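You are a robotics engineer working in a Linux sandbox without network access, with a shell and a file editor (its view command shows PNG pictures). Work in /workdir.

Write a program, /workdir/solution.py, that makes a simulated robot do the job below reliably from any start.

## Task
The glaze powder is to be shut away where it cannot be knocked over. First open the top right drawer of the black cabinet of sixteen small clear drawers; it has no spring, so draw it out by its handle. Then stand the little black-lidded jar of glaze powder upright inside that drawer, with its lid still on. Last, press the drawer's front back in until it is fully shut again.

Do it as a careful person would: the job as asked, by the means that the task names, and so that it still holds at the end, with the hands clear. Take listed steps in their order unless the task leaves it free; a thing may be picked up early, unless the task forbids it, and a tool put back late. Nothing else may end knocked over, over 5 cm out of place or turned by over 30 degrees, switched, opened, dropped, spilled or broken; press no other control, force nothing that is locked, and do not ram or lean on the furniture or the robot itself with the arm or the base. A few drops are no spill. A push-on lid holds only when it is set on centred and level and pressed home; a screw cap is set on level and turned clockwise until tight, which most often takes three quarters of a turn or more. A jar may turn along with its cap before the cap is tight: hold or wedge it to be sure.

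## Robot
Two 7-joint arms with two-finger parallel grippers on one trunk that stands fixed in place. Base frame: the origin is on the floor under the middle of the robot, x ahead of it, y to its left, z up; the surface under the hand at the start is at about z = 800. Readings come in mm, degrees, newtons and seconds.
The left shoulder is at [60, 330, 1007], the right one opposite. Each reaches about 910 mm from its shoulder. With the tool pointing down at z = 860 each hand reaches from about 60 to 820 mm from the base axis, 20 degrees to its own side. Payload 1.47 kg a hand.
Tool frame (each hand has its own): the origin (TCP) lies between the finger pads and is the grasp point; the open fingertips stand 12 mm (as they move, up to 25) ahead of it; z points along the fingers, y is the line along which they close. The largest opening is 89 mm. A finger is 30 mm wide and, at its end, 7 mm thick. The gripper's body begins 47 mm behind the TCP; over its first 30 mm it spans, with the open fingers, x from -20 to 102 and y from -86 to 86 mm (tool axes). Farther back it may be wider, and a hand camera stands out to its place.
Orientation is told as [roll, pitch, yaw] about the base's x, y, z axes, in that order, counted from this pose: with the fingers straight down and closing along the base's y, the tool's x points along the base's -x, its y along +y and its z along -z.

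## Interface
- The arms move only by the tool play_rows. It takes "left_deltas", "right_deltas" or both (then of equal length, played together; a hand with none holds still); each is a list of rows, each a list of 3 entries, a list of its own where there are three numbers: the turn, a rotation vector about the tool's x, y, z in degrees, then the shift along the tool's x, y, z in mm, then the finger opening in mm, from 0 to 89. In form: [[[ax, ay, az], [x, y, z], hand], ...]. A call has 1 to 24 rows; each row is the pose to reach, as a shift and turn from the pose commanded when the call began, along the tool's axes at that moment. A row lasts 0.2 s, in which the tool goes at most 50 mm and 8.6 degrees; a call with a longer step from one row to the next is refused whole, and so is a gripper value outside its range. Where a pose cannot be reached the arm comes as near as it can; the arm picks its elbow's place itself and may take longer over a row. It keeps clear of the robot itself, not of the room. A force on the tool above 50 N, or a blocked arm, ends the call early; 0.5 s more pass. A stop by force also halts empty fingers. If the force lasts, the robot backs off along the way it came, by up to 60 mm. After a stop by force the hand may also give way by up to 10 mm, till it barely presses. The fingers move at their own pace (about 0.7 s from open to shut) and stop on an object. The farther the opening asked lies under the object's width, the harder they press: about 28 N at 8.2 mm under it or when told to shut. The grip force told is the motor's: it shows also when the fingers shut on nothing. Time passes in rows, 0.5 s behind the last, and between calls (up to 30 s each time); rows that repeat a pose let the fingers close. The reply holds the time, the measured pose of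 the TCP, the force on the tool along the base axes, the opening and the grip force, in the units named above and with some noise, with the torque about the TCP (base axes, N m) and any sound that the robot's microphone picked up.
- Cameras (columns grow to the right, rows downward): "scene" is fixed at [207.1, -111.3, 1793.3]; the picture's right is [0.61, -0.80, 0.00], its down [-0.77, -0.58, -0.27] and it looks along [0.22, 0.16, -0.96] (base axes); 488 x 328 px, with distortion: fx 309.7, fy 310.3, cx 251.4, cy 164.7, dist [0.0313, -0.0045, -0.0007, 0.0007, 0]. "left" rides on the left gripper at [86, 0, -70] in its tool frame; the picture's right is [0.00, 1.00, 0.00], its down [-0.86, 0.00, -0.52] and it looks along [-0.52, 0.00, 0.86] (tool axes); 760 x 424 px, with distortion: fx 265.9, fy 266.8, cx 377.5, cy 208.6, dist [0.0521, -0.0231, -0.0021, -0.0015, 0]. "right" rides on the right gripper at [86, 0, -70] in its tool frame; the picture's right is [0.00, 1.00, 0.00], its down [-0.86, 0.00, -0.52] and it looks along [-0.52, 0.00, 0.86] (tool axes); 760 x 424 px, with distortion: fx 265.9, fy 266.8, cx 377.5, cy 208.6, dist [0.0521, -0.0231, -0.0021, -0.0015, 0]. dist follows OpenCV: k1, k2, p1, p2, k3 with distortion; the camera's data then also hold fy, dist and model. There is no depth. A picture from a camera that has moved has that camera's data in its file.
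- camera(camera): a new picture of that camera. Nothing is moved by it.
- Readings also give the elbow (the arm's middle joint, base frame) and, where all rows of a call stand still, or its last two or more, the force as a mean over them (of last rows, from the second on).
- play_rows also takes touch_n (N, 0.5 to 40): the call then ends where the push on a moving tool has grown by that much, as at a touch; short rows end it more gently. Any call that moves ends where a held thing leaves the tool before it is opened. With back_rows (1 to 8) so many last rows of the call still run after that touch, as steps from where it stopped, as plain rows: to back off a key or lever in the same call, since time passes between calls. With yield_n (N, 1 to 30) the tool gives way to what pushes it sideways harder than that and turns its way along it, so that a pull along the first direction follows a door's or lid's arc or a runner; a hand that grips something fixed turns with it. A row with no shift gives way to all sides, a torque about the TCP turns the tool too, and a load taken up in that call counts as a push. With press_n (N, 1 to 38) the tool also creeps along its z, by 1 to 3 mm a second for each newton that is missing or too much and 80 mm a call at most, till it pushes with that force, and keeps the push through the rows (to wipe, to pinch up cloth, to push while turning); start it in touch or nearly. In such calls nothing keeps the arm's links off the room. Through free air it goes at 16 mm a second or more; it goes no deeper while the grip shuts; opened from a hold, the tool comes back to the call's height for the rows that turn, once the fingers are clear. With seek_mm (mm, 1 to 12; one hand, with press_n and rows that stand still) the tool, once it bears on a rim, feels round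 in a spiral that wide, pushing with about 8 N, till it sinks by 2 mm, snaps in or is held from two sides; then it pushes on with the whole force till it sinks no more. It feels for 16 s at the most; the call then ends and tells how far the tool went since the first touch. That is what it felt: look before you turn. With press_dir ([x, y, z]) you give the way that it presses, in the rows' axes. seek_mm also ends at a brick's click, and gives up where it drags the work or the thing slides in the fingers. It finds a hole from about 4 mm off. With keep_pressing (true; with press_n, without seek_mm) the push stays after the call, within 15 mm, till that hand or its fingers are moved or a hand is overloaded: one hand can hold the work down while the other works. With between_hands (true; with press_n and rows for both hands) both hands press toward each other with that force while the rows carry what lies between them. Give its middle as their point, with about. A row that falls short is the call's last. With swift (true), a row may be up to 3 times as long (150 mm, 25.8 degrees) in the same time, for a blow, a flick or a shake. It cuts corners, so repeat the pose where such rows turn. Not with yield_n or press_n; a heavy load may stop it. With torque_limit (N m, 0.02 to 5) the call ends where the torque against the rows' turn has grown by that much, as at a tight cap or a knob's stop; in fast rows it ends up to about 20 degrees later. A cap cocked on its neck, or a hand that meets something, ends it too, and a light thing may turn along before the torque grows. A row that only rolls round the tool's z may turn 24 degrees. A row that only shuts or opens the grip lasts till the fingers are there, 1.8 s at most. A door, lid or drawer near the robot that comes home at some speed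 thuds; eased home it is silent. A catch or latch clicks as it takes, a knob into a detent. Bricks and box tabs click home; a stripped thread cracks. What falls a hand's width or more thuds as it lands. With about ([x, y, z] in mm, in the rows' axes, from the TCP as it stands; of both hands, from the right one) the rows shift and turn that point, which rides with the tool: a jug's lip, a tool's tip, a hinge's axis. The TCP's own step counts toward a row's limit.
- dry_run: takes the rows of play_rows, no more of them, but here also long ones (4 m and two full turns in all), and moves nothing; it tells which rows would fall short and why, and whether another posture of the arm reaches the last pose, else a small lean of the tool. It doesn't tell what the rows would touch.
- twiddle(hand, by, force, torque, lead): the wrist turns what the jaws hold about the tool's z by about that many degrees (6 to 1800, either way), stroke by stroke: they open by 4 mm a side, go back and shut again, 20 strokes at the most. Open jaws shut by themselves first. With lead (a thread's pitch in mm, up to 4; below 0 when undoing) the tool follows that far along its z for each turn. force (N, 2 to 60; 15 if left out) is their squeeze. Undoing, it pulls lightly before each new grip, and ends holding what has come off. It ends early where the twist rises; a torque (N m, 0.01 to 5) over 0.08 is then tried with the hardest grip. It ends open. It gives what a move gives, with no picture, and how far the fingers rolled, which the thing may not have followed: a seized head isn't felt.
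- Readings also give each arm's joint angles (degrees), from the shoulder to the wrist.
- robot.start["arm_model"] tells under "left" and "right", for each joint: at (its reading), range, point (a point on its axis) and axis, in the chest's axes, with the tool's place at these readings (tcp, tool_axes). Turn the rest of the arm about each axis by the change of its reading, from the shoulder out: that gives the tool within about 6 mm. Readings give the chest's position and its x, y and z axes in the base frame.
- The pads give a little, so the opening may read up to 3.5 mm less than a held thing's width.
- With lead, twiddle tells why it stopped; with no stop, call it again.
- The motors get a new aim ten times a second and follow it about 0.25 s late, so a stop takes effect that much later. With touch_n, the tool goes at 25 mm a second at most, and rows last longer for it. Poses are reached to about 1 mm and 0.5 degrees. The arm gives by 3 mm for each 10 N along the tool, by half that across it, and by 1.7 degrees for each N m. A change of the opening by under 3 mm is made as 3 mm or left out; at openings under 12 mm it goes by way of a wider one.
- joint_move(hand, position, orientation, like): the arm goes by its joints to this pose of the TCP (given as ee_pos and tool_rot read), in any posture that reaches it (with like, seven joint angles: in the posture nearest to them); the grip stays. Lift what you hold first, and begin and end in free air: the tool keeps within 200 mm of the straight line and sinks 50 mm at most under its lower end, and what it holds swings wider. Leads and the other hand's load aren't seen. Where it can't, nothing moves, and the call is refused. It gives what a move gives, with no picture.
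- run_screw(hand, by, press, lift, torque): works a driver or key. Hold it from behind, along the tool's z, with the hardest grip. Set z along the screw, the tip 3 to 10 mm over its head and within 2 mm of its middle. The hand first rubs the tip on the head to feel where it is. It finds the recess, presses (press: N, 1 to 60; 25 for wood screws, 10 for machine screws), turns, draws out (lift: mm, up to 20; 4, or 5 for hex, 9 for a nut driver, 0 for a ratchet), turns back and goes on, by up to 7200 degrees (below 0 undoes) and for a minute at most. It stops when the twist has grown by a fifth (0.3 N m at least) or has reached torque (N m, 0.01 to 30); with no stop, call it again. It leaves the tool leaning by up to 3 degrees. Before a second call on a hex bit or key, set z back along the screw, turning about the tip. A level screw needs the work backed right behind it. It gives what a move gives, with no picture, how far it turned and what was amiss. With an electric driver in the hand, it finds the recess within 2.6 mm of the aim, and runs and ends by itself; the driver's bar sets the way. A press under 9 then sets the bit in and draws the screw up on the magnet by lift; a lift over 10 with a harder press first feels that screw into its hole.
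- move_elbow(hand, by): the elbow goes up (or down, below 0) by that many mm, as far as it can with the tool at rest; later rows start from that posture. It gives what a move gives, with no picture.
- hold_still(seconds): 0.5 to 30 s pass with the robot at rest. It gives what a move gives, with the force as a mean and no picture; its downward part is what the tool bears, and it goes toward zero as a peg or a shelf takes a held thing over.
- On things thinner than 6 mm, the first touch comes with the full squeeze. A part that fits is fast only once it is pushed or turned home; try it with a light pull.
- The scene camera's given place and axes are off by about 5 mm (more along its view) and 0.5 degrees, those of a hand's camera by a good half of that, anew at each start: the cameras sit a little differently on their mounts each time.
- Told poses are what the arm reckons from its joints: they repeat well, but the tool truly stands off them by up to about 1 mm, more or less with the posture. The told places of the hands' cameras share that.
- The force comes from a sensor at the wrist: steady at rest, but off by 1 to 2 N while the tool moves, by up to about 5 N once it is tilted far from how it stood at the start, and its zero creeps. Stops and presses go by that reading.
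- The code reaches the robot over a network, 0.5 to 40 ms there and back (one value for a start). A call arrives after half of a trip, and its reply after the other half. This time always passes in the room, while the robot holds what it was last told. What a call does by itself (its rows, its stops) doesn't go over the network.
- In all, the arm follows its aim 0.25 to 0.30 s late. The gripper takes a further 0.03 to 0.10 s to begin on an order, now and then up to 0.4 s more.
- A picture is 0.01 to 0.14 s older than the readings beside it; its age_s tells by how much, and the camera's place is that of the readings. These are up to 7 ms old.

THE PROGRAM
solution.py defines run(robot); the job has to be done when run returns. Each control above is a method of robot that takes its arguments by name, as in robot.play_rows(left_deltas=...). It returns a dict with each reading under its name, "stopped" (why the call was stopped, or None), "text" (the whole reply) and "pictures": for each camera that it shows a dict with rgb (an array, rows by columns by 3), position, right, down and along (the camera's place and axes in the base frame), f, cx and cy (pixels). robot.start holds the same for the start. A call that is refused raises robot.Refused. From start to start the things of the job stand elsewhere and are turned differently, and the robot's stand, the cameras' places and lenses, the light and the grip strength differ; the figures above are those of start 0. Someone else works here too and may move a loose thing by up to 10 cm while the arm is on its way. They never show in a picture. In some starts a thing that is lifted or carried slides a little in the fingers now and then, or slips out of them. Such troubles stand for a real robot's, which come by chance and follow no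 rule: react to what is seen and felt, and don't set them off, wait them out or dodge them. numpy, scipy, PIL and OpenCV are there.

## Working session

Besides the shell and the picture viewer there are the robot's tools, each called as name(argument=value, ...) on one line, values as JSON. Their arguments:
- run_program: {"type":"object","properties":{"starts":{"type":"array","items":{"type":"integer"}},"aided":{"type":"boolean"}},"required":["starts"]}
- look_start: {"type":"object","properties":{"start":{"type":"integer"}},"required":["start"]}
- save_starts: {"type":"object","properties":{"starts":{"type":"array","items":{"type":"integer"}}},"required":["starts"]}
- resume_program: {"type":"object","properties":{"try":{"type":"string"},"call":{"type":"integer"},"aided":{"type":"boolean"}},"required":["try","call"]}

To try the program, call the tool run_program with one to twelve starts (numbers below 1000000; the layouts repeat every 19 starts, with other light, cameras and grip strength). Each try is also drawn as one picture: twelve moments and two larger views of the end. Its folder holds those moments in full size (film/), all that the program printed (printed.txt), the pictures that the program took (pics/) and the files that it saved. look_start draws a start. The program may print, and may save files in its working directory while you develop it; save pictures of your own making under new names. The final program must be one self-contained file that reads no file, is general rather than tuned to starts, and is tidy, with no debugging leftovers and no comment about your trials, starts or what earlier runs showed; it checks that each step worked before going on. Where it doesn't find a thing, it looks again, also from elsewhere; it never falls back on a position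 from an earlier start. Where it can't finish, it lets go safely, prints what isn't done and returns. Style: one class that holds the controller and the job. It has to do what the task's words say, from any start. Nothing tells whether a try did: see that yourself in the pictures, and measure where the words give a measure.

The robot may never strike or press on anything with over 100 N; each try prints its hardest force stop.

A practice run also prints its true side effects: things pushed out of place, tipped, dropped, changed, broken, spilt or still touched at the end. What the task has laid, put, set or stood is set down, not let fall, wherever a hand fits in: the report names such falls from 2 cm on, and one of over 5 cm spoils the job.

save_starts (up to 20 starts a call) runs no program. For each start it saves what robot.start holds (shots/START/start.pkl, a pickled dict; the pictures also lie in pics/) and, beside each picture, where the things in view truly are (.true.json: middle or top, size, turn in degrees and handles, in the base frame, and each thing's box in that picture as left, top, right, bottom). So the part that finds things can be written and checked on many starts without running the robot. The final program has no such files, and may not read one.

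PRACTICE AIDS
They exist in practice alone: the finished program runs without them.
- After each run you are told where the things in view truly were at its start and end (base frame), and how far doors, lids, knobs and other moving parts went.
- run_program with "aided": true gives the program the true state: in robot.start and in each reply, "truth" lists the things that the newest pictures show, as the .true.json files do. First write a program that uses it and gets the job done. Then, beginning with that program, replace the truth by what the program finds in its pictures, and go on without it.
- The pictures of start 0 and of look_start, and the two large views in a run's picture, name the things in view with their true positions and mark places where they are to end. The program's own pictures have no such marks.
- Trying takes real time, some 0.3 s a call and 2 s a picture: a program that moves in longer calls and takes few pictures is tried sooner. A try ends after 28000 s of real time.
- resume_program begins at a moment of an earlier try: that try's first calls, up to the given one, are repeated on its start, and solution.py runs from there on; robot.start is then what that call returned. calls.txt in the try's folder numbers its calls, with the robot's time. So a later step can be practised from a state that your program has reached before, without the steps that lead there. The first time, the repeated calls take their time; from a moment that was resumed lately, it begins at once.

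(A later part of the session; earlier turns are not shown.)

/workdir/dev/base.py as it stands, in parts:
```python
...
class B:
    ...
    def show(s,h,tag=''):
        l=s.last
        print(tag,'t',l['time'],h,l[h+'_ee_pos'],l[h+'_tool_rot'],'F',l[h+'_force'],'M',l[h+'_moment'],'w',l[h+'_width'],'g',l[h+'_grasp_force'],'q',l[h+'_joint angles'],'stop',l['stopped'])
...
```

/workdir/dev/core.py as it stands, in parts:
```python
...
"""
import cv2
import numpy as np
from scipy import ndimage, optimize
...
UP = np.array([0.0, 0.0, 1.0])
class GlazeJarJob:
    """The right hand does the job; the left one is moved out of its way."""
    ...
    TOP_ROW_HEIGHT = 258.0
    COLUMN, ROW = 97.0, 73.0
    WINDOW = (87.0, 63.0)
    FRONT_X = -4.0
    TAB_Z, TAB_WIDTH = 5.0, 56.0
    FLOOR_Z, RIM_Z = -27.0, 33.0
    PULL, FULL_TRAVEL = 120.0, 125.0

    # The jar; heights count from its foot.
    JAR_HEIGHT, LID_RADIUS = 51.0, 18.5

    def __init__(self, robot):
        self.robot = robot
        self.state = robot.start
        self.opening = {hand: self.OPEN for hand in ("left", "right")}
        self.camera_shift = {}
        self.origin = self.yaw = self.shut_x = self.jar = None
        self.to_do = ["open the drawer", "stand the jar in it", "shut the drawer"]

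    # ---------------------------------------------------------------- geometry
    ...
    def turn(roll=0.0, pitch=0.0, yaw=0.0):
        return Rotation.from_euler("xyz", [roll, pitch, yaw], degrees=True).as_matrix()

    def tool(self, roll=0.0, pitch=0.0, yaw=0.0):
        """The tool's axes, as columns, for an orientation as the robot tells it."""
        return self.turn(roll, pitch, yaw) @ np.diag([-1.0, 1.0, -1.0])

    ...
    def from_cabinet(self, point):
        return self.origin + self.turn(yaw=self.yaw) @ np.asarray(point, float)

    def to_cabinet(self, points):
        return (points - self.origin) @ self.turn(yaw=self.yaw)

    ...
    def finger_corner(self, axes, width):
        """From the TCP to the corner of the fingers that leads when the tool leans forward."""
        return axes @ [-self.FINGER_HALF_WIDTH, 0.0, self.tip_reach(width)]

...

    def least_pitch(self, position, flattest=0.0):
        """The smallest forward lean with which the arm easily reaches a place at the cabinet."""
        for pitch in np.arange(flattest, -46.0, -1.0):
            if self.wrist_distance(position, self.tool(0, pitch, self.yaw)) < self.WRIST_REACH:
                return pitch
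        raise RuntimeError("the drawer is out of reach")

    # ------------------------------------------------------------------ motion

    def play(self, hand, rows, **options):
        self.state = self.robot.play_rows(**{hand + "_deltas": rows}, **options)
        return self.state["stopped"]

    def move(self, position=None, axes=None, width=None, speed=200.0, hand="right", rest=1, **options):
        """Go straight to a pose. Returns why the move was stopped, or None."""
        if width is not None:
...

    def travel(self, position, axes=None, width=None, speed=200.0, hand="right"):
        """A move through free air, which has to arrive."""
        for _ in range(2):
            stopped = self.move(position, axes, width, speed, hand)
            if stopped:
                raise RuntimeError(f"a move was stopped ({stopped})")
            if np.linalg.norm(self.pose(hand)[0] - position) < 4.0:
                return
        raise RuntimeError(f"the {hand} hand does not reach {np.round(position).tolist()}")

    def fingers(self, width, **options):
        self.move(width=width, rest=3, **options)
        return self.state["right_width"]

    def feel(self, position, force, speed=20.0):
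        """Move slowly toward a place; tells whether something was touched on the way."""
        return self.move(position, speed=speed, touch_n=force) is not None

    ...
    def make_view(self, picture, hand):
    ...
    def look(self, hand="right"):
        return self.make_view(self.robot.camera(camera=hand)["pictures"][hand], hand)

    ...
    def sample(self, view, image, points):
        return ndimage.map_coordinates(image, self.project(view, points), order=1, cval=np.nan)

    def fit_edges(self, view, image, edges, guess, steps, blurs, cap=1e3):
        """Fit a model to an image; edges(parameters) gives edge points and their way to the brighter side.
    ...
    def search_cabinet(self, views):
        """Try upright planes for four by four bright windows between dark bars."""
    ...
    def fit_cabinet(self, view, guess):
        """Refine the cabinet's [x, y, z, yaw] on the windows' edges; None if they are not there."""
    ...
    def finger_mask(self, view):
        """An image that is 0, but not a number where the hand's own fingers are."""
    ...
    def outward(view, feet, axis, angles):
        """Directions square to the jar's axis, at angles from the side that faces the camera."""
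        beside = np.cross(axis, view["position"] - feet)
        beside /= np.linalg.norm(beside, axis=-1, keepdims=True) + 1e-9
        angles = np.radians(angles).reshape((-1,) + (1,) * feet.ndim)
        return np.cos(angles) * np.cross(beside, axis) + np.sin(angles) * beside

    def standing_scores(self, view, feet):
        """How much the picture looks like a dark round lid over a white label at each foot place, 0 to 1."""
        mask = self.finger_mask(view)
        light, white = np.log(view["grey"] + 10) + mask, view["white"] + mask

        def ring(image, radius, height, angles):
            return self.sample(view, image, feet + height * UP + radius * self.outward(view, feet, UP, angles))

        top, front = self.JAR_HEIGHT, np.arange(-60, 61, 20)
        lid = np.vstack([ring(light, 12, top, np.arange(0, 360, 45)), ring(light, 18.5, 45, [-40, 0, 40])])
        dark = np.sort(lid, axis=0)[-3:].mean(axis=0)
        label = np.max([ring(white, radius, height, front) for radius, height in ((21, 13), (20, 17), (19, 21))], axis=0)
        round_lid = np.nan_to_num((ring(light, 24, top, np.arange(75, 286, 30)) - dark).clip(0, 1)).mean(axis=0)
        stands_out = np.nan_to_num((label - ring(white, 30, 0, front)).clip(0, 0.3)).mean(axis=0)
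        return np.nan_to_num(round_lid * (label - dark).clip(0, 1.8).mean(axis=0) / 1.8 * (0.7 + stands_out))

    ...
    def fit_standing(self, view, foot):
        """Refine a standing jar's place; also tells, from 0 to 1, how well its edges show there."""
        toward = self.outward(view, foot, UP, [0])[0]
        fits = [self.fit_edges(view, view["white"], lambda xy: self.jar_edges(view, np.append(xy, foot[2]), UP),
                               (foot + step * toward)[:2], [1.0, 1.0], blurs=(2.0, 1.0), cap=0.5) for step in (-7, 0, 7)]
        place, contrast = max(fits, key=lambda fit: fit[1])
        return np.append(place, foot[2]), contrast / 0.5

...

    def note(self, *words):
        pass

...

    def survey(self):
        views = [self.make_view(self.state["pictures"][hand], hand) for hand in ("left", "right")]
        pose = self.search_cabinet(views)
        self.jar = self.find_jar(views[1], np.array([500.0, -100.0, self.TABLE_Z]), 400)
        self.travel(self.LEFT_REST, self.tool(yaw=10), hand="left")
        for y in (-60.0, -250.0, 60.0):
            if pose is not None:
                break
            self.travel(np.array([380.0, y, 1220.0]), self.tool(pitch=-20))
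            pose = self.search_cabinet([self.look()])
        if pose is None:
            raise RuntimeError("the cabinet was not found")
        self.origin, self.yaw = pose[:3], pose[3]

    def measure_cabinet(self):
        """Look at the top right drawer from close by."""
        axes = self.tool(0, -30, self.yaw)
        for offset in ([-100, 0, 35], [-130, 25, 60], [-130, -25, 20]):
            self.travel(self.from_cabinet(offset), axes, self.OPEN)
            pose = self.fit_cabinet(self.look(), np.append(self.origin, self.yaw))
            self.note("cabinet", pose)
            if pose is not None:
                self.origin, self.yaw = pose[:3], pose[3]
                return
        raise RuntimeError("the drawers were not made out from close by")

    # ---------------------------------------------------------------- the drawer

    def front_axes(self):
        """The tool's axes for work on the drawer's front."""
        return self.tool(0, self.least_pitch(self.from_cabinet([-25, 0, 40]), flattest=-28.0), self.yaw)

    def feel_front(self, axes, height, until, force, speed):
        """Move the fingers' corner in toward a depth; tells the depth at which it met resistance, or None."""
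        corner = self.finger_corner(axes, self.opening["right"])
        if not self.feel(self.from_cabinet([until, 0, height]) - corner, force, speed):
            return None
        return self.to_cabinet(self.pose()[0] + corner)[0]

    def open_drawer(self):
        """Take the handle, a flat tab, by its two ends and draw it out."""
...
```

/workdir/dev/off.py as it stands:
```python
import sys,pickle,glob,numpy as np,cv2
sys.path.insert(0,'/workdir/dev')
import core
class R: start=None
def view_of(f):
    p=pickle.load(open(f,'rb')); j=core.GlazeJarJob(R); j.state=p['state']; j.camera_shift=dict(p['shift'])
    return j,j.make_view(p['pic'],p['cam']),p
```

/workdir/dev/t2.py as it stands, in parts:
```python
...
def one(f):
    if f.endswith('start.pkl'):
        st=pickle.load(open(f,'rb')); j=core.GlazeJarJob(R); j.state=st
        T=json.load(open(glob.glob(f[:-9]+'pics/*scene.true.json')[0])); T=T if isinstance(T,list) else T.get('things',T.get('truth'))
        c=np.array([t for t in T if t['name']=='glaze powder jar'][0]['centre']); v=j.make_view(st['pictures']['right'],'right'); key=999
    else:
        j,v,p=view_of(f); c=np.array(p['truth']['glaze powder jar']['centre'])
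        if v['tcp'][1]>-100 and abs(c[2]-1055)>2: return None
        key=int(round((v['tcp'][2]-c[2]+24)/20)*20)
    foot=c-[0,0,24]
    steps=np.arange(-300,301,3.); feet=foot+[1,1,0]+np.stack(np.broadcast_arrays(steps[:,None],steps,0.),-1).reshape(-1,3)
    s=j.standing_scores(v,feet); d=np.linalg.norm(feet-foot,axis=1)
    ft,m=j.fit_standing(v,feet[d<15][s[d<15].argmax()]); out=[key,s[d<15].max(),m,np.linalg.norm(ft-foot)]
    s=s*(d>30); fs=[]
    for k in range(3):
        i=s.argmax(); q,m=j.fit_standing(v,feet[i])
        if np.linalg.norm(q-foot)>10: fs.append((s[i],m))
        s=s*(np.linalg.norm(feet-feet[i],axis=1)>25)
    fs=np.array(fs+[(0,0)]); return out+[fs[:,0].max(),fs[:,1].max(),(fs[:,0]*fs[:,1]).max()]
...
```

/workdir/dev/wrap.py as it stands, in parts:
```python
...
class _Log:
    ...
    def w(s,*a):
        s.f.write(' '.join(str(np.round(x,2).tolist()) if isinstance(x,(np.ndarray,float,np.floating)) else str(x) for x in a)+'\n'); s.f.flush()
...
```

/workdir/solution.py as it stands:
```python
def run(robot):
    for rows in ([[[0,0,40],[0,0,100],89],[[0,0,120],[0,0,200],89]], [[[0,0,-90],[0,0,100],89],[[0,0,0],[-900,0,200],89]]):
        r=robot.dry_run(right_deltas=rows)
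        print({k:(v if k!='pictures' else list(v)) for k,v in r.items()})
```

```bash
cd /workdir; cp dev/core.py dev/core_v1.py; python - <<'EOF'
s=open('dev/core.py').read()

s=s.replace('''import cv2
import numpy as np''','''from itertools import product

import cv2
import numpy as np''')
s=s.replace('''    # The jar; heights count from its foot.
    JAR_HEIGHT, LID_RADIUS = 51.0, 18.5
''','''    # The jar; heights count from its foot. It tapers, so that it lies with its lid sloping down.
    JAR_HEIGHT, LID_MIDDLE, LID_RADIUS = 51.0, 44.5, 18.5
    LYING_SLOPE, LYING_FOOT_HEIGHT = 4.7, 22.5
    SQUEEZE = 20.0
''')

a=s.index('    def least_pitch('); b=s.index('    # ------------------------------------------------------------------ motion')
s=s[:b]+'''    def clears_cabinet(self, position, axes):
        """Whether the hand and wrist stay off the cabinet and its open drawer in a pose."""
        slices = ((0, -15, 15, 58), (-50, -20, 102, 86), (-100, -45, 102, 86), (-170, -55, 55, 55), (-240, -60, 60, 60))
        hand = np.array([[x, y, z] for z, back, front, side in slices
                         for x in np.linspace(back, front, 4) for y in np.linspace(-side, side, 4)])
        x, y, z = self.to_cabinet(position + hand @ axes.T).T
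        in_cabinet = (x > -35) & (y > -65) & (z < 55)
        in_drawer = (x > -155) & (np.abs(y) < 55) & (np.abs(z) < 45)
        return not np.any(in_cabinet | in_drawer)

'''+s[b:]

a=s.index('    def play('); b=s.index('    def travel(')
s=s[:a]+'''    def step_to(self, position, axes, hand="right"):
        """The turn and the shift, in the tool's axes, that lead to a pose; None keeps that part as it is."""
        here, facing = self.pose(hand)
        spin = np.zeros(3) if axes is None else Rotation.from_matrix(facing.T @ axes).as_rotvec(degrees=True)
        return spin, np.zeros(3) if position is None else facing.T @ (position - here)

    def reaches(self, poses):
        rows = [[spin.tolist(), shift.tolist(), self.OPEN] for spin, shift in (self.step_to(*pose) for pose in poses)]
        return "every row is in reach" in self.robot.dry_run(right_deltas=rows)["text"]

    def move(self, position=None, axes=None, width=None, speed=200.0, hand="right", rest=1, **options):
        """Go straight to a pose. Returns why the move was stopped, or None."""
        if width is not None:
            self.opening[hand] = float(min(width, self.OPEN))
        rows_left = np.inf
        while True:
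            spin, shift = self.step_to(position, axes, hand)
            count = int(max(np.linalg.norm(shift) / (0.2 * speed), np.linalg.norm(spin) / 7.0)) + 1
            if count >= rows_left:
                return "the arm gets no farther"
            shares = np.minimum(np.arange(1, count + rest + 1) / count, 1.0)[:24]
            rows = [[(spin * share).tolist(), (shift * share).tolist(), self.opening[hand]] for share in shares]
            self.state = self.robot.play_rows(**{hand + "_deltas": rows}, **options)
            if self.state["stopped"] or shares[-1] == 1.0:
                return self.state["stopped"]
            rows_left = count

'''+s[b:]

a=s.index('    def standing_scores('); b=s.index('    def note(')
s=s[:a]+'''    def jar_scores(self, view, feet, axis):
        """How much the picture looks like a dark lid next to a white label for each foot place, 0 to 1."""
        mask = self.finger_mask(view)
        light, white = np.log(view["grey"] + 10) + mask, view["white"] + mask

        def ring(image, radius, height, angles):
            return self.sample(view, image, feet + height * axis + radius * self.outward(view, feet, axis, angles))

        front = np.arange(-60, 61, 20)
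        lid = np.vstack([ring(light, 12, 48, np.arange(0, 360, 45)), ring(light, 17, 43, [-70, -35, 0, 35, 70])])
        dark = np.sort(lid, axis=0)[-3:].mean(axis=0)
        label = np.max([ring(white, radius, height, front) for radius, height in ((21, 13), (20, 17), (19, 21))], axis=0)
        past_lid = ring(light, 23 * self.top_side(view, feet, axis)[:, None], 54, np.arange(75, 286, 30))
        round_lid = np.nan_to_num((past_lid - dark).clip(0, 1)).mean(axis=0)
        stands_out = np.nan_to_num((label - ring(white, 30, -3, front)).clip(0, 0.3)).mean(axis=0)
        return np.nan_to_num(round_lid * (label - dark).clip(0, 1.8).mean(axis=0) / 1.8 * (0.7 + stands_out))

    def jar_edges(self, view, foot, axis):
        """The label's two borders and the lid's outline, with the way to the brighter side of each."""
        near = self.outward(view, foot, axis, np.linspace(-60, 60, 12))
        rim = self.outward(view, foot, axis, np.linspace(100, 260, 12)) * self.top_side(view, foot, axis)
        sides = self.outward(view, foot, axis, np.repeat([-82.0, 82.0], 3))
        points = foot + np.vstack([18.7 * near + 24 * axis, 21.7 * near + 10 * axis, 18.3 * rim + 50.5 * axis,
                                   18.3 * sides + np.outer([42, 45, 48] * 2, axis)])
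        sight = points - view["position"]
        normals = np.cross(sight, np.cross(np.vstack([near - axis, axis - near, rim + axis, sides]), sight))
        return points, normals / np.linalg.norm(normals, axis=1, keepdims=True)

    def fit_jar(self, view, foot, axis=UP):
        """Refine the jar's foot and axis on its surface; also tells, from 0 to 1, how well its edges show."""
        def placed(change):
            turned = self.turn(yaw=change[2]) @ axis
            return foot + np.append(change[:2], 0) + 25 * (axis - turned), turned

        toward = self.outward(view, foot, UP, [0])[0]
        fits = [self.fit_edges(view, view["white"], lambda change: self.jar_edges(view, *placed(change)),
                               step * toward, [1.0, 1.0, 3.0], blurs=(2.0, 1.0), cap=0.5) for step in (-7, 0, 7)]
        change, contrast = max(fits, key=lambda fit: fit[1])
        return (*placed(change), contrast / 0.5)

    def find_jar(self, view, middle, radius, lying=False):
        """The jar's foot and axis if it is seen within a radius of a place, on a surface at that height."""
        steps = np.arange(-radius, radius + 1, 3.0)
        feet = middle + np.stack(np.broadcast_arrays(steps[:, None], steps, 0.0), axis=-1).reshape(-1, 3)
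        axes = [UP]
        if lying:
            feet += self.LYING_FOOT_HEIGHT * UP
            axes = [self.turn(0, self.LYING_SLOPE, heading)[:, 0] for heading in range(0, 360, 20)]
        guesses = []
        for axis in axes:
            scores = self.jar_scores(view, feet, axis)
            guesses.append((scores.max(), feet[scores.argmax()], axis))
        for score, foot, axis in sorted(guesses, key=lambda guess: -guess[0])[:3]:
            foot, axis, match = self.fit_jar(view, foot, axis)
            self.note("jar", foot, axis, score, match)
            if score > 0.3 and match > 0.55:
                return foot, axis
        return None

'''+s[b:]
s=s.replace('''    def jar_scores(''','''    def top_side(self, view, feet, axis):
        """1 where the camera sees the lid's top, so that its far rim is the outline; else -1."""
        return np.where((view["position"] - feet) @ axis > self.JAR_HEIGHT, 1.0, -1.0)

    def jar_scores(''',1)

a=s.index('    def survey(')
s=s[:a]+'''    def survey(self):
        views = [self.make_view(self.state["pictures"][hand], hand) for hand in ("left", "right")]
        pose = self.search_cabinet(views)
        seen = self.find_jar(views[1], np.array([500.0, -100.0, self.TABLE_Z]), 400)
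        if seen:
            self.jar = seen[0]
        self.travel(self.LEFT_REST, self.tool(yaw=10), hand="left")
        for y in (-60.0, -250.0, 60.0):
            if pose is not None:
                break
            self.travel(np.array([380.0, y, 1220.0]), self.tool(pitch=-20))
            pose = self.search_cabinet([self.look()])
        if pose is None:
            raise RuntimeError("the cabinet was not found")
        self.origin, self.yaw = pose[:3], pose[3]

    def measure_cabinet(self):
        """Look at the top right drawer from close by."""
        for offset in ([-100, 0, 35], [-130, 25, 60], [-130, -25, 20]):
            self.travel(self.from_cabinet(offset), self.tool(0, -30, self.yaw), self.OPEN)
            pose = self.fit_cabinet(self.look(), np.append(self.origin, self.yaw))
            self.note("cabinet", pose)
            if pose is not None:
                self.origin, self.yaw = pose[:3], pose[3]
                return
        raise RuntimeError("the drawers were not made out from close by")

    # ---------------------------------------------------------------- the drawer

    def front_axes(self):
        """The tool's axes for work on the drawer's front."""
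        return self.tool(0, self.least_pitch(self.from_cabinet([-25, 0, 40]), flattest=-28.0), self.yaw)

    def before_front(self, depth, height, width):
        """Where the TCP is when the fingers' leading corner is at a depth and height of the drawer's middle."""
        return self.from_cabinet([depth, 0, height]) - self.finger_corner(self.front_axes(), width)

    def feel_front(self, depth, height, force, speed):
        """Move the fingers in toward a depth; tells the depth at which they met resistance, or None."""
        width = self.opening["right"]
        if not self.feel(self.before_front(depth, height, width), force, speed):
            return None
        return self.to_cabinet(self.pose()[0] + self.finger_corner(self.front_axes(), width))[0]

    def holds_handle(self):
        return abs(self.state["right_width"] - self.TAB_WIDTH) < 4

    def open_drawer(self):
        """Feel where the shut front is, take the handle, a flat tab, by its two ends and draw it out."""
        width, height = self.TAB_WIDTH + 16, self.TAB_Z - 3
        for _ in range(3):
            self.measure_cabinet()
            inward = self.turn(yaw=self.yaw)[:, 0]
            self.travel(self.before_front(self.FRONT_X - 26, height, width), self.front_axes(), width)
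            self.shut_x = self.feel_front(self.FRONT_X + 10, height, force=3.5, speed=12)
            self.note("shut_x", self.shut_x)
            if self.shut_x is None or abs(self.shut_x - self.FRONT_X) > 8:
                continue
            self.travel(self.pose()[0] - 4 * inward)
            self.fingers(self.TAB_WIDTH - 16, yield_n=2)
            start = self.pose()[0]
            if self.holds_handle():
                self.origin = self.from_cabinet([0, self.to_cabinet(start)[1], 0])
                self.move(start - self.PULL * inward, speed=35, yield_n=5)
            drawn = self.holds_handle() and (start - self.pose()[0]) @ inward > self.PULL - 8
            self.fingers(width)
            if drawn:
                self.travel(self.pose()[0] - 25 * inward + 15 * UP, speed=80)
                self.travel(self.pose()[0] + 80 * UP)
                return
            self.feel_front(self.shut_x, height, force=5, speed=20)
        raise RuntimeError("the drawer did not come out")

    def shut_drawer(self):
        """Press the front, above the handle, with shut fingers until it is back where it was."""
        height = self.TAB_Z + 17
        out = self.shut_x - self.FULL_TRAVEL
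        self.travel(self.from_cabinet([out - 55, 0, self.RIM_Z + 60]), self.front_axes(), 0)
        self.travel(self.before_front(out - 15, height, 0), speed=80)
        self.feel_front(self.shut_x - 10, height, force=8, speed=25)
        for force in (5, 8, 10):
            depth = self.feel_front(self.shut_x + 8, height, force, speed=10)
            self.note("depth", depth)
            if depth is not None and depth > self.shut_x - 1.5:
                self.travel(self.from_cabinet([-130, 0, 70]))
                return
        raise RuntimeError("the drawer does not go fully home")

    # ------------------------------------------------------------------- the jar

    def spot(self):
        """Where the jar's foot is to stand in the open drawer."""
        return self.from_cabinet([self.shut_x - self.PULL + 50, 0, self.FLOOR_Z])

    def hover(self):
        """Where the TCP carries the jar clear over the drawer's rim."""
        return self.spot() + (self.RIM_Z - self.FLOOR_Z + 30 + self.JAR_HEIGHT) * UP

    def lane(self, place, height):
        """The nearest place, at a height, at which the hand rises and sinks clear of the open drawer."""
        x, y, _ = self.to_cabinet(place)
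        return np.append(self.from_cabinet([min(x, -90), min(y, -190), 0])[:2], height)

    def easy_yaw(self, place):
        """The yaw at which the wrist has room to turn both ways over a place."""
        x, y, _ = place - self.SHOULDER
        return np.degrees(np.arctan2(y, x)) - 40

    def go_over_table(self, place, height):
        """Bring the empty hand, pointing down, to the lane near a place."""
        here = self.pose()[0]
        level = max(here[2], self.TABLE_Z + 130)
        aim = self.lane(place, self.TABLE_Z + height)
        self.travel(np.append(here[:2], level))
        self.travel(self.lane(here, level), width=self.OPEN)
        self.travel(aim, self.tool(yaw=self.easy_yaw(aim)))

    def locate_jar(self):
        """Look from over the jar's last place, then from elsewhere; returns its foot and axis."""
        places = [self.from_cabinet([x, y, 0]) for x, y in ((-180, -300), (-300, -190), (-90, -190), (-300, -380))]
        for place in places if self.jar is None else [self.jar] + places:
            self.go_over_table(place, 260)
            view = self.look()
            below = np.append(view["tcp"][:2], self.TABLE_Z)
            seen = self.find_jar(view, below, 300) or self.find_jar(view, below, 240, lying=True)
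            if seen:
                return seen
        raise RuntimeError("the jar was not found")

    def holds_jar(self):
        return self.opening["right"] == self.SQUEEZE and 28 < self.state["right_width"] < 47

    def pick_axes(self):
        """Axes for gripping the standing jar, with the lean that the hand will need at the drawer."""
        for change in (0, -30, 30, -60, -90):
            axes = self.tool(0, self.least_pitch(self.hover()), self.easy_yaw(self.jar) + change)
            if all(self.clears_cabinet(self.jar + height * UP, axes) for height in (self.JAR_HEIGHT, 100, 150)):
                return axes
        raise RuntimeError("the jar stands where the hand has no room")

    def pick_jar(self):
        """Close in on the standing jar, looking again at every step, and grip its lid."""
        for height in (130, 85):
            self.travel(self.jar + height * UP, self.pick_axes())
            seen = self.find_jar(self.look(), self.jar, 130)
            if not seen:
                return False
            moved, self.jar = np.linalg.norm(seen[0] - self.jar), seen[0]
            if moved > 10:
                return False
        if self.feel(self.jar + self.JAR_HEIGHT * UP, force=4, speed=25):
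            return False
        foot, _, match = self.fit_jar(self.look(), self.jar)
        self.note("last", foot, match)
        if match < 0.45 or np.linalg.norm(foot - self.jar) > 7:
            return False
        self.fingers(self.SQUEEZE)
        return self.holds_jar()

    def set_down(self, surface):
        """Lower the held jar until the surface at that height bears it; tells whether it got there."""
        aim = np.append(self.pose()[0][:2], surface + 35)
        for _ in range(4):
            before = self.pose()[0][2]
            self.feel(aim, force=4, speed=22)
            level = self.pose()[0][2]
            if level < surface + self.JAR_HEIGHT + 6 or before - level < 2:
                break
        self.note("set", level - surface)
        return level < surface + self.JAR_HEIGHT + 25

    def carry_jar(self):
        """Carry the held jar round the drawer and stand it in there; ends early if the jar slips out."""
        axes = self.tool(0, self.least_pitch(self.hover()), self.yaw)
        path = ((self.pose()[0] + 45 * UP, None, 50), (self.lane(self.jar, self.TABLE_Z + 150), axes, 120),
                (self.lane(self.jar, self.hover()[2]), axes, 150), (self.hover(), axes, 150))
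        for position, facing, speed in path:
            stopped = self.move(position, facing, speed=speed)
            if not self.holds_jar():
                return
            if stopped or np.linalg.norm(self.pose()[0] - position) > 5:
                raise RuntimeError("the way to the drawer is blocked")
        if not self.set_down(self.spot()[2]) and self.holds_jar():
            raise RuntimeError("the jar does not get down to the drawer's floor")
        self.fingers(self.state["right_width"] + 9)

    def stands_in_drawer(self):
        """If the hand is at the drawer, look down into it for the upright jar."""
        if np.linalg.norm(self.pose()[0] - self.hover()) > 120:
            return False
        self.travel(np.append(self.pose()[0][:2], self.hover()[2]), speed=60)
        for offset in ([0, 0, -20], [-25, 0, 20]):
            self.travel(self.hover() + self.turn(yaw=self.yaw) @ offset, width=self.OPEN)
            seen = self.find_jar(self.look(), self.spot(), 48)
            if seen:
                x, y, _ = self.to_cabinet(seen[0]) - self.to_cabinet(self.spot())
                if x > -35 and abs(y) < 26:
                    return True
        return False

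    def plan_righting(self, foot, axis):
        """Poses over the lying jar, at its lid, and with it tipped up, that the arm can take."""
        lid, heading = foot + self.LID_MIDDLE * axis, np.degrees(np.arctan2(axis[1], axis[0]))
        ways = ((heading + 180, -25, 50), (heading, 30, -45), (heading + 180, -5, 68))
        for swing, (yaw, first, last) in product((0, -45, 45, -90, 90), ways):
            grip, tipped = self.tool(0, first, yaw), self.tool(0, last, yaw + swing)
            poses = [(lid - 16 * axes[:, 2] + lift * UP, axes)
                     for axes, lift in ((grip, 80), (grip, 0), (tipped, 80), (tipped, 20))]
            if all(self.clears_cabinet(*pose) for pose in poses) and self.reaches(poses):
                self.note("righting", heading, yaw, first, last, swing)
                return poses[:3]
        raise RuntimeError("the toppled jar lies where the hand cannot right it")

    def right_jar(self, foot, axis):
        """Take a toppled jar by its lid, tip it most of the way up and let it settle on its foot."""
        over, at_lid, tipped = self.plan_righting(foot, axis)
        self.travel(*over, width=70)
        if not self.feel(at_lid[0], force=4, speed=25):
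            self.fingers(self.SQUEEZE)
        if self.holds_jar() and not self.move(*over, speed=60) and not self.move(*tipped):
            self.set_down(self.TABLE_Z)
            self.fingers(70)
            self.travel(*tipped, speed=60)
        if self.holds_jar():
            raise RuntimeError("the toppled jar could not be tipped up")
        self.travel(*over)

    def stow_jar(self):
        for _ in range(8):
            foot, axis = self.locate_jar()
            self.jar = np.append(foot[:2], self.TABLE_Z)
            if axis[2] < 0.5:
                self.right_jar(foot, axis)
            elif self.pick_jar():
                self.carry_jar()
                if self.stands_in_drawer():
                    return
            self.robot.hold_still(seconds=1)
        raise RuntimeError("the jar could not be brought into the drawer")

    # ------------------------------------------------------------------- the job

    def let_go(self):
        """Set a held jar down on what is under it, loosen the grip and draw the hand back."""
        try:
            if self.holds_jar():
                self.set_down(self.TABLE_Z)
            self.fingers(self.state["right_width"] + 10)
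            position, axes = self.pose()
            self.move(position - 70 * axes[:, 2], speed=50)
        except self.robot.Refused as error:
            print(f"The hand could not be drawn clear: {error}")

    def run(self):
        steps = [("find the cabinet", self.survey), ("open the drawer", self.open_drawer),
                 ("stand the jar in the drawer", self.stow_jar), ("shut the drawer", self.shut_drawer)]
        for done, (_, step) in enumerate(steps):
            try:
                step()
            except (RuntimeError, self.robot.Refused) as error:
                self.let_go()
                print(f"Not done: {', '.join(name for name, _ in steps[done:])}; {error}.")
                return
        print("Done: the jar stands in the shut drawer.")


def run(robot):
    GlazeJarJob(robot).run()
'''
s=s.replace('''        self.to_do = ["open the drawer", "stand the jar in it", "shut the drawer"]
''','')
open('dev/core.py','w').write(s)

t=open('dev/t2.py').read()
t=t.replace("j.standing_scores(v,feet)","j.jar_scores(v,feet,core.UP)").replace("ft,m=j.fit_standing(","ft,_,m=j.fit_jar(").replace("q,m=j.fit_standing(","q,_,m=j.fit_jar(")
open('dev/t2.py','w').write(t)
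EOF
time python dev/t2.py
```

```text
60.0 11 true score>=0.34 match>=0.57 prod>=0.19 err<=2.6 | false score<=0.19 match<=0.43 prod<=0.05
80.0 12 true score>=0.54 match>=0.70 prod>=0.40 err<=2.5 | false score<=0.23 match<=0.33 prod<=0.07
120.0 12 true score>=0.60 match>=0.72 prod>=0.54 err<=2.4 | false score<=0.22 match<=0.34 prod<=0.07
140.0 9 true score>=0.58 match>=0.75 prod>=0.53 err<=2.3 | false score<=0.23 match<=0.40 prod<=0.09
260.0 12 true score>=0.50 match>=0.75 prod>=0.38 err<=2.8 | false score<=0.36 match<=0.50 prod<=0.15
999.0 19 true score>=0.37 match>=0.69 prod>=0.26 err<=4.6 | false score<=0.21 match<=0.54 prod<=0.09
real	0m54.587s
user	1m38.559s
sys	0m5.289s
```

```bash
cd /workdir; sed -i 's/score > 0.3 and match > 0.55/score > 0.3 and match > 0.58/' dev/core.py; cat > dev/topple.py <<'EOF'

class _Topple(GlazeJarJob):
    """dev only: lays the jar down at chosen headings, then lets the real recovery work"""
    HEADINGS=[0,90,180,270]
    def true_pose(s):
        T=s.robot.T; c=np.array(T['glaze powder jar']['centre']); l=np.array(T['lid']['centre']); a=l-c
        return c,a/np.linalg.norm(a)
    def lay(s,heading):
        foot,axis=s.locate_jar(); s.jar=foot; home=s.home=getattr(s,'home',foot+[15,0,0])
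        az=s.easy_yaw(foot)+40
        ax=s.tool(0,-25,az-90); s.travel(foot+120*UP,ax,89); s.feel(foot+51*UP,4,25); s.fingers(20)
        s.travel(foot+100*UP); s.travel(home+100*UP,s.tool(0,50,az-90))
        s.feel(home+20*UP,3,25); s.fingers(80); s.travel(s.pose()[0]+80*UP); s.robot.hold_still(seconds=1.5)
        s.travel(home+130*UP,s.tool(0,0,az-90)); s.look(); c,a=s.true_pose(); h=np.degrees(np.arctan2(a[1],a[0]))
        d=(heading-h+180)%360-180
        y0=min((h+k*180 for k in range(-4,4)),key=lambda y:abs(y+d/2-(az-150)))
        def yawto(p,y_from,y_to):
            n=int(abs(y_to-y_from)//80)+1
            for k in range(1,n+1): s.travel(p,s.tool(0,0,y_from+(y_to-y_from)*k/n))
        g=c+a*12; g[2]=800
        yawto(g+100*UP,az-90,y0); s.feel(g+31*UP,4,25); s.fingers(20); s.travel(g+70*UP,speed=60)
        yawto(home+70*UP,y0,y0+d); s.feel(home+20*UP,3,20); s.fingers(80); s.travel(home+130*UP); yawto(home+130*UP,y0+d,az-40)
        s.jar=home
    def stow_jar(s):
        for h in s.HEADINGS:
            s.lay(h); s.note('=== laid',h)
            for k in range(2):
                foot,axis=s.locate_jar()
                if axis[2]>0.5: break
                s.note('=== seen lying',foot+24*axis,axis,'truth',*s.true_pose())
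                try: s.right_jar(foot,axis)
                except RuntimeError as e:
                    s.note('=== FAILED',e); raise
            s.look(); s.note('=== after',s.robot.T['glaze powder jar'])
        GlazeJarJob.stow_jar(s)
def run(robot):
    lg=_Log(robot); job=_Topple(lg); lg.job=job; job.note=lambda *a: lg.w('   note',*a)
    job.HEADINGS=[h+int(robot.start['right_ee_pos'][0]*10)%90 for h in job.HEADINGS]; job.run()
EOF
cat dev/core.py dev/wrap.py dev/topple.py > solution.py
```

```text
(no output)
```

run_program(starts=[6,18,14], aided=true)

```text
start 6: the program ran to its end; ended at 144 s after 70 calls; force stops 0; side effects: powder jar tipped; picture: runs/009_start6/film.png
truly, at the start (base frame, mm): top right parts cabinet drawer middle [659.0, 24.0, 1048.0], slid to 0.0 (shut 0.0, open 125.0); glaze powder jar middle [518.0, -260.0, 824.0], turned -90.0 degrees; lid middle [518.0, -260.0, 845.0], turned -90.0 degrees; model door step middle [617.0, 217.0, 1035.0], turned -99.0 degrees; top third parts cabinet drawer middle [659.0, 121.0, 1048.0], slid to 0.0 (shut 0.0, open 125.0); model plank middle [614.0, 121.0, 959.0], turned -95.0 degrees; model kerbstone middle [617.0, 24.0, 964.0], turned -82.0 degrees; top second parts cabinet drawer middle [659.0, 218.0, 1048.0], slid to 0.0 (shut 0.0, open 125.0); model door step middle [660.0, 220.0, 1035.0], turned -83.0 degrees; model cobble middle [616.0, 315.0, 1036.0], turned -86.0 degrees; cork tile middle [618.0, 218.0, 960.0], turned -97.0 degrees; second right parts cabinet drawer middle [659.0, 24.0, 975.0], slid to 0.0 (shut 0.0, open 125.0); second third parts cabinet drawer middle [659.0, 121.0, 975.0], slid to 0.0 (shut 0.0, open 125.0)
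truly, at the end (base frame, mm): top right parts cabinet drawer middle [539.0, 24.0, 1048.0], slid to 120.3 (shut 0.0, open 125.0); glaze powder jar middle [541.0, -276.0, 821.0], turned 90.0 degrees; top right parts cabinet drawer inside top [540.0, 24.0, 1031.0], turned -90.0 degrees; lid middle [562.0, -277.0, 819.0], turned 90.0 degrees; ink pad middle [668.0, -300.0, 808.0], turned -90.0 degrees; record board middle [548.0, -120.0, 801.0], turned -86.0 degrees; rubber stamp middle [718.0, -170.0, 839.0], turned -90.0 degrees; model door step middle [617.0, 217.0, 1035.0], turned -99.0 degrees; model timber beam middle [615.0, 24.0, 816.0], turned -82.0 degrees; balsa strip middle [619.0, 25.0, 887.0], turned -83.0 degrees; top second parts cabinet drawer middle [659.0, 218.0, 1048.0], slid to 0.0 (shut 0.0, open 125.0); bottom right parts cabinet drawer middle [659.0, 24.0, 829.0], slid to 0.0 (shut 0.0, open 125.0); third right parts cabinet drawer middle [659.0, 24.0, 902.0], slid to 0.0 (shut 0.0, open 125.0); model door step middle [660.0, 220.0, 1035.0], turned -83.0 degrees; model kerbstone middle [617.0, 24.0, 964.0], turned -82.0 degrees; top third parts cabinet drawer middle [659.0, 121.0, 1048.0], slid to 0.0 (shut 0.0, open 125.0)
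truly, parts that move: top right parts cabinet drawer slides from 0 (shut) to 125 (open) mm: 0 at the start, 0 to 120.4 on the way, 120.3 at the end; top third parts cabinet drawer slides from 0 (shut) to 125 (open) mm: 0 at the start, 0 to 0 on the way, 0 at the end; top second parts cabinet drawer slides from 0 (shut) to 125 (open) mm: 0 at the start, 0 to 0 on the way, 0 at the end; second right parts cabinet drawer slides from 0 (shut) to 125 (open) mm: 0 at the start, 0 to 0 on the way, 0 at the end; second third parts cabinet drawer slides from 0 (shut) to 125 (open) mm: 0 at the start, 0 to 0 on the way, 0 at the end; top left parts cabinet drawer slides from 0 (shut) to 125 (open) mm: 0 at the start, 0 to 0 on the way, 0 at the end; second second parts cabinet drawer slides from 0 (shut) to 125 (open) mm: 0 at the start, 0 to 0 on the way, 0 at the end; second left parts cabinet drawer slides from 0 (shut) to 125 (open) mm: 0 at the start, 0 to 0 on the way, 0 at the end
Not done: stand the jar in the drawer, shut the drawer; the toppled jar could not be tipped up.

start 18: the program ran to its end; ended at 69 s after 34 calls; force stops 0; side effects: powder jar tipped; picture: runs/009_start18/film.png
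truly, at the start (base frame, mm): top right parts cabinet drawer middle [759.0, 24.0, 1048.0], slid to 0.0 (shut 0.0, open 125.0); glaze powder jar middle [561.0, -260.0, 824.0], turned -90.0 degrees; lid middle [561.0, -260.0, 845.0], turned -90.0 degrees
truly, at the end (base frame, mm): top right parts cabinet drawer middle [639.0, 24.0, 1048.0], slid to 119.7 (shut 0.0, open 125.0); glaze powder jar middle [579.0, -228.0, 821.0], turned 172.0 degrees; top right parts cabinet drawer inside top [641.0, 24.0, 1031.0], turned -90.0 degrees; lid middle [580.0, -249.0, 819.0], turned 172.0 degrees; ink pad middle [711.0, -300.0, 808.0], turned -90.0 degrees; record board middle [591.0, -120.0, 801.0], turned -86.0 degrees; rubber stamp middle [761.0, -170.0, 839.0], turned -90.0 degrees; model kerbstone middle [717.0, 24.0, 964.0], turned -82.0 degrees; balsa strip middle [719.0, 24.0, 887.0], turned -83.0 degrees; model kerbstone middle [757.0, 24.0, 964.0], turned -96.0 degrees; second right parts cabinet drawer middle [759.0, 24.0, 975.0], slid to 0.0 (shut 0.0, open 125.0); third right parts cabinet drawer middle [759.0, 24.0, 902.0], slid to 0.0 (shut 0.0, open 125.0); model timber beam middle [715.0, 24.0, 816.0], turned -82.0 degrees; balsa strip middle [758.0, 25.0, 887.0], turned -84.0 degrees; bottom right parts cabinet drawer middle [759.0, 24.0, 829.0], slid to 0.0 (shut 0.0, open 125.0); model door step middle [717.0, 216.0, 1035.0], turned -99.0 degrees
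truly, parts that move: top right parts cabinet drawer slides from 0 (shut) to 125 (open) mm: 0 at the start, 0 to 119.9 on the way, 119.7 at the end; top second parts cabinet drawer slides from 0 (shut) to 125 (open) mm: 0 at the start, 0 to 0 on the way, 0 at the end; top left parts cabinet drawer slides from 0 (shut) to 125 (open) mm: 0 at the start, 0 to 0 on the way, 0 at the end; top third parts cabinet drawer slides from 0 (shut) to 125 (open) mm: 0 at the start, 0 to 0 on the way, 0 at the end; second second parts cabinet drawer slides from 0 (shut) to 125 (open) mm: 0 at the start, 0 to 0 on the way, 0 at the end; second left parts cabinet drawer slides from 0 (shut) to 125 (open) mm: 0 at the start, 0 to 0 on the way, 0 at the end; second right parts cabinet drawer slides from 0 (shut) to 125 (open) mm: 0 at the start, 0 to 0 on the way, 0 at the end; second third parts cabinet drawer slides from 0 (shut) to 125 (open) mm: 0 at the start, 0 to 0 on the way, 0 at the end
Not done: stand the jar in the drawer, shut the drawer; a move was stopped (stopped in row 5 (right hand): the held thing left the tool; the commanded pose is now the measured one).

start 14: the program ran to its end; ended at 215 s after 107 calls; force stops 0; side effects: powder jar tipped; picture: runs/009_start14/film.png
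truly, at the start (base frame, mm): top right parts cabinet drawer middle [659.0, 24.0, 1048.0], slid to 0.0 (shut 0.0, open 125.0); glaze powder jar middle [400.0, -229.0, 824.0], turned -90.0 degrees; top right parts cabinet drawer inside top [661.0, 24.0, 1031.0], turned -90.0 degrees; model door step middle [617.0, 216.0, 1035.0], turned -99.0 degrees; top third parts cabinet drawer middle [659.0, 121.0, 1048.0], slid to 0.0 (shut 0.0, open 125.0); top second parts cabinet drawer middle [659.0, 218.0, 1048.0], slid to 0.0 (shut 0.0, open 125.0); model plank middle [614.0, 121.0, 959.0], turned -95.0 degrees; model kerbstone middle [617.0, 24.0, 964.0], turned -82.0 degrees; model door step middle [660.0, 220.0, 1035.0], turned -83.0 degrees
truly, at the end (base frame, mm): top right parts cabinet drawer middle [539.0, 24.0, 1048.0], slid to 119.9 (shut 0.0, open 125.0); glaze powder jar middle [428.0, -235.0, 821.0], turned 102.0 degrees; top right parts cabinet drawer inside top [541.0, 24.0, 1031.0], turned -90.0 degrees; model door step middle [617.0, 216.0, 1035.0], turned -99.0 degrees; top second parts cabinet drawer middle [659.0, 218.0, 1048.0], slid to 0.0 (shut 0.0, open 125.0); top left parts cabinet drawer middle [659.0, 315.0, 1048.0], slid to 0.0 (shut 0.0, open 125.0); model door step middle [660.0, 220.0, 1035.0], turned -83.0 degrees; top third parts cabinet drawer middle [659.0, 121.0, 1048.0], slid to 0.0 (shut 0.0, open 125.0); lid middle [449.0, -235.0, 819.0], turned 102.0 degrees; cork tile middle [618.0, 218.0, 960.0], turned -97.0 degrees; second second parts cabinet drawer middle [659.0, 218.0, 975.0], slid to 0.0 (shut 0.0, open 125.0); second left parts cabinet drawer middle [659.0, 315.0, 975.0], slid to 0.0 (shut 0.0, open 125.0); model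 plank middle [614.0, 121.0, 959.0], turned -95.0 degrees; second third parts cabinet drawer middle [659.0, 121.0, 975.0], slid to 0.0 (shut 0.0, open 125.0); ink pad middle [550.0, -269.0, 808.0], turned -90.0 degrees; brick pattern roller middle [365.0, -660.0, 849.0], turned to 0.0 degrees (shut 0.0, open 360.0)
truly, parts that move: top right parts cabinet drawer slides from 0 (shut) to 125 (open) mm: 0 at the start, 0 to 119.9 on the way, 119.9 at the end; top third parts cabinet drawer slides from 0 (shut) to 125 (open) mm: 0 at the start, 0 to 0 on the way, 0 at the end; top second parts cabinet drawer slides from 0 (shut) to 125 (open) mm: 0 at the start, 0 to 0 on the way, 0 at the end; top left parts cabinet drawer slides from 0 (shut) to 125 (open) mm: 0 at the start, 0 to 0 on the way, 0 at the end; second second parts cabinet drawer slides from 0 (shut) to 125 (open) mm: 0 at the start, 0 to 0 on the way, 0 at the end; second left parts cabinet drawer slides from 0 (shut) to 125 (open) mm: 0 at the start, 0 to 0 on the way, 0 at the end; second third parts cabinet drawer slides from 0 (shut) to 125 (open) mm: 0 at the start, 0 to 0 on the way, 0 at the end; second right parts cabinet drawer slides from 0 (shut) to 125 (open) mm: 0 at the start, 0 to 0 on the way, 0 at the end
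Not done: stand the jar in the drawer, shut the drawer; the jar was not found.
```

```bash
cd /workdir; for s in 6 18 14; do echo start $s; grep -E "===|righting" runs/009_start$s/log.txt | cut -c1-200; tail -n 4 runs/009_start$s/log.txt | cut -c1-260; done
```

```text
start 6
   note === laid 80
   note === seen lying [532.02, -275.56, 820.53] [0.15, 0.99, -0.08] truth [530.0, -276.0, 821.0] [0.2, 0.98, -0.1]
   note righting 81.24 261.24 -25 50 0
   note === seen lying [557.78, -279.33, 820.53] [-0.99, 0.13, -0.08] truth [531.0, -274.0, 824.0] [0.0, 0.0, 1.0]
   note righting 172.74 352.74 -25 50 0
   note === FAILED the toppled jar could not be tipped up
68 feel<set_down<let_go 141.1 [532.7, -277.5, 835.2] [0.5, 41.6, -6.9] F [-0.3, -0.1, -1.0] w 42.9 q [9, 46, -10, 75, 12, 101, -176] | J [525.0, -276.0, 832.0] 66 D 120.3   
   note set 35.2
69 fingers<let_go 142.6 [532.7, -277.5, 835.2] [0.5, 41.6, -6.9] F [-0.1, -0.1, -0.7] w 52.8 q [9, 46, -10, 75, 12, 101, -176] | J [541.0, -276.0, 821.0] 96 D 120.3   
70 let_go 143.8 [543.8, -278.9, 849.0] [0.6, 41.6, -6.8] F [-0.3, -0.1, -0.9] w 52.8 q [8, 47, -10, 70, 12, 105, -175] | J [541.0, -276.0, 821.0] 96 D 120.3 STOP in row 4 (right hand): the arm was blocked; the commanded pose is now the measured one  ['the righ
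start 18
31 fingers<lay<stow_jar 63.2 [582.1, -259.0, 830.6] [-0.1, 0.0, 95.8] F [0.2, 0.0, 0.5] w 40.8 q [65, 43, -67, 111, 47, 59, 61] | J [581.0, -247.0, 821.0] 95 D 119.7   
32 travel<lay<stow_jar 64.7 [582.3, -259.9, 869.9] [-0.1, 0.0, 95.8] F [0.0, -0.2, 0.1] w 20.5 q [68, 41, -72, 109, 44, 64, 63] | J [579.0, -228.0, 821.0] 96 D 119.7 STOP in row 5 (right hand): the held thing left the tool; the commanded pose is now the measur
33 fingers<let_go 66.2 [582.3, -259.9, 869.9] [-0.1, 0.0, 95.7] F [0.1, 0.0, 0.2] w 30.5 q [68, 41, -72, 109, 44, 64, 63] | J [579.0, -228.0, 821.0] 96 D 119.7   
34 let_go 68.5 [582.1, -260.0, 940.5] [-0.2, 0.0, 95.7] F [0.1, 0.1, 0.3] w 30.5 q [71, 36, -78, 104, 37, 71, 66] | J [579.0, -228.0, 821.0] 96 D 119.7   
start 14
   note === laid 67
   note === seen lying [409.89, -247.27, 820.53] [0.36, 0.93, -0.08] truth [409.0, -248.0, 821.0] [0.37, 0.92, -0.09]
   note righting 68.86 248.86 -25 50 0
   note === seen lying [435.04, -240.51, 820.53] [-0.99, -0.09, -0.08] truth [412.0, -244.0, 824.0] [0.0, 0.0, 1.0]
   note righting -174.93 5.07 -25 50 0
   note === after {'name': 'glaze powder jar', 'centre': [428.0, -235.0, 821.0], 'size': [44.0, 44.0, 48.0], 'yaw': 102.0, 'tilt': 96, 'foot_top_z': [789.0, 853.0]}
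   note jar [442.04, -272.1, 822.5] [-0.25, 0.96, -0.08] 0.46 0.32
   note jar [430.11, -189.85, 822.5] [0.58, -0.81, -0.08] 0.39 0.25
106 fingers<let_go 213.1 [288.4, -355.7, 1059.2] [0.1, 0.0, -46.5] F [0.3, -0.1, 0.1] w 88.8 q [2, -50, -6, 141, -4, 89, -134] | J [428.0, -235.0, 821.0] 96 D 119.9   
107 let_go 215.5 [288.3, -355.9, 1129.6] [0.1, 0.0, -46.5] F [0.0, -0.1, 0.1] w 88.8 q [3, -46, -5, 127, -4, 99, -135] | J [428.0, -235.0, 821.0] 96 D 119.9   
```

```bash
cd /workdir; grep -nE "CAM|note jar" runs/009_start6/log.txt | tail -n 12 | cut -c1-150; tail -n 12 runs/009_start6/log.txt | head -n 8 | cut -c1-330;  grep -nE "CAM|note jar" runs/009_start14/log.txt | tail -n 32 | cut -c1-120
```

```text
30:26 CAM right look<lay<stow_jar | J [533.0, -253.0, 821.0] 96 D 120.3
47:42 CAM right look<locate_jar<stow_jar | J [530.0, -276.0, 821.0] 95 D 120.3
48:   note jar [302.57, -537.69, 800.0] [0.0, 0.0, 1.0] 0.2 0.37
49:   note jar [528.38, -299.2, 822.5] [0.15, 0.99, -0.08] 0.48 0.61
67:57 CAM right look<locate_jar<stow_jar | J [531.0, -274.0, 824.0] 0 D 120.3
68:   note jar [533.06, -274.8, 800.0] [0.0, 0.0, 1.0] 0.2 0.41
69:   note jar [573.13, -295.31, 822.5] [-0.89, 0.46, -0.08] 0.36 0.45
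70:   note jar [573.13, -295.31, 822.5] [-0.89, 0.46, -0.08] 0.36 0.45
71:   note jar [573.13, -295.31, 822.5] [-0.89, 0.46, -0.08] 0.33 0.45
75:61 CAM right look<locate_jar<stow_jar | J [531.0, -274.0, 824.0] 0 D 120.3
76:   note jar [535.65, -275.89, 800.0] [0.0, 0.0, 1.0] 0.24 0.39
77:   note jar [581.51, -282.35, 822.5] [-0.99, 0.13, -0.08] 0.36 0.61
62 dry_run every row is in reach
   note righting 172.74 352.74 -25 50 0
63 travel<right_jar<stow_jar 125.2 [529.9, -275.6, 912.9] [0.0, -24.7, -6.9] F [0.0, -0.1, 0.5] w 69.9 q [39, -9, -32, 143, -28, 22, -143] | J [531.0, -274.0, 824.0] 0 D 120.3   
64 feel<right_jar<stow_jar 129.1 [531.5, -276.5, 833.0] [0.0, -24.8, -6.9] F [0.1, -0.1, 0.4] w 69.9 q [37, 6, -33, 146, -25, 5, -143] | J [531.0, -274.0, 824.0] 0 D 120.3   
65 fingers<right_jar<stow_jar 130.8 [531.5, -276.4, 833.1] [0.0, -24.8, -6.9] F [0.0, -0.2, 0.4] w 42.9 q [37, 6, -33, 146, -25, 5, -143] | J [531.0, -276.0, 824.0] 2 D 120.3   
66 right_jar<stow_jar 133.0 [530.9, -275.5, 913.3] [0.0, -24.8, -7.3] F [0.1, 0.1, 0.0] w 42.9 q [38, -8, -31, 143, -27, 22, -143] | J [531.0, -275.0, 905.0] 2 D 120.3   
67 right_jar<stow_jar 136.5 [533.3, -277.6, 914.4] [0.5, 41.7, -6.9] F [-0.6, -0.1, -1.0] w 42.9 q [11, 42, -14, 69, 13, 112, -175] | J [525.0, -276.0, 911.0] 66 D 120.3 STOP in row 12 (right hand): the arm was blocked (hand on something outside); the commanded pose is now the measured one  ['the right wrist leant on something, 
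   note === FAILED the toppled jar could not be tipped up
95:   note jar [589.57, 9.81, 822.5] [0.55, -0.83, -0.08] 0.33 0.41
96:   note jar [589.57, 9.81, 822.5] [0.55, -0.83, -0.08] 0.31 0.41
100:74 CAM right look<locate_jar<stow_jar | J [412.0, -244.0, 824.0] 0 D 119.9
101:   note jar [410.33, -245.09, 800.0] [0.0, 0.0, 1.0] 0.5 0.47
102:   note jar [450.79, -263.4, 822.5] [-0.77, 0.63, -0.08] 0.58 0.45
103:   note jar [458.87, -238.39, 822.5] [-0.99, -0.09, -0.08] 0.52 0.72
117:85 CAM right look<stow_jar | J [428.0, -235.0, 821.0] 96 D 119.9
122:89 CAM right look<locate_jar<lay<stow_jar | J [428.0, -235.0, 821.0] 96 D 119.9
123:   note jar [646.22, -0.68, 800.0] [0.0, 0.0, 1.0] 0.1 0.16
124:   note jar [583.86, 6.49, 822.5] [0.68, -0.72, -0.08] 0.44 0.44
125:   note jar [610.79, 14.06, 822.5] [-0.51, -0.85, -0.08] 0.41 0.38
126:   note jar [583.86, 6.5, 822.5] [0.68, -0.72, -0.08] 0.41 0.44
130:93 CAM right look<locate_jar<lay<stow_jar | J [428.0, -235.0, 821.0] 96 D 119.9
131:   note jar [293.01, -540.04, 800.0] [0.0, 0.0, 1.0] 0.22 0.36
132:   note jar [428.31, -271.31, 822.5] [0.43, 0.9, -0.08] 0.46 0.4
133:   note jar [428.11, -271.18, 822.5] [0.43, 0.9, -0.08] 0.42 0.4
134:   note jar [428.31, -271.3, 822.5] [0.43, 0.9, -0.08] 0.41 0.4
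138:97 CAM right look<locate_jar<lay<stow_jar | J [428.0, -235.0, 821.0] 96 D 119.9
139:   note jar [441.31, -228.65, 800.0] [0.0, 0.0, 1.0] 0.08 0.26
140:   note jar [433.08, -270.41, 822.5] [0.34, 0.94, -0.08] 0.36 0.32
141:   note jar [446.69, -270.14, 822.5] [0.02, 1.0, -0.08] 0.29 0.36
142:   note jar [446.68, -270.15, 822.5] [0.02, 1.0, -0.08] 0.28 0.36
146:101 CAM right look<locate_jar<lay<stow_jar | J [428.0, -235.0, 821.0] 96 D 119.9
147:   note jar [438.04, -227.07, 800.0] [0.0, 0.0, 1.0] 0.12 0.28
148:   note jar [589.85, 9.47, 822.5] [0.56, -0.83, -0.08] 0.38 0.41
149:   note jar [482.21, -174.11, 822.5] [0.29, -0.95, -0.08] 0.33 0.18
150:   note jar [435.7, -269.86, 822.5] [0.08, 0.99, -0.08] 0.32 0.4
154:105 CAM right look<locate_jar<lay<stow_jar | J [428.0, -235.0, 821.0] 96 D 119.9
155:   note jar [456.08, -627.08, 800.0] [0.0, 0.0, 1.0] 0.19 0.54
156:   note jar [424.13, -186.43, 822.5] [0.53, -0.85, -0.08] 0.49 0.25
157:   note jar [442.04, -272.1, 822.5] [-0.25, 0.96, -0.08] 0.46 0.32
158:   note jar [430.11, -189.85, 822.5] [0.58, -0.81, -0.08] 0.39 0.25
```

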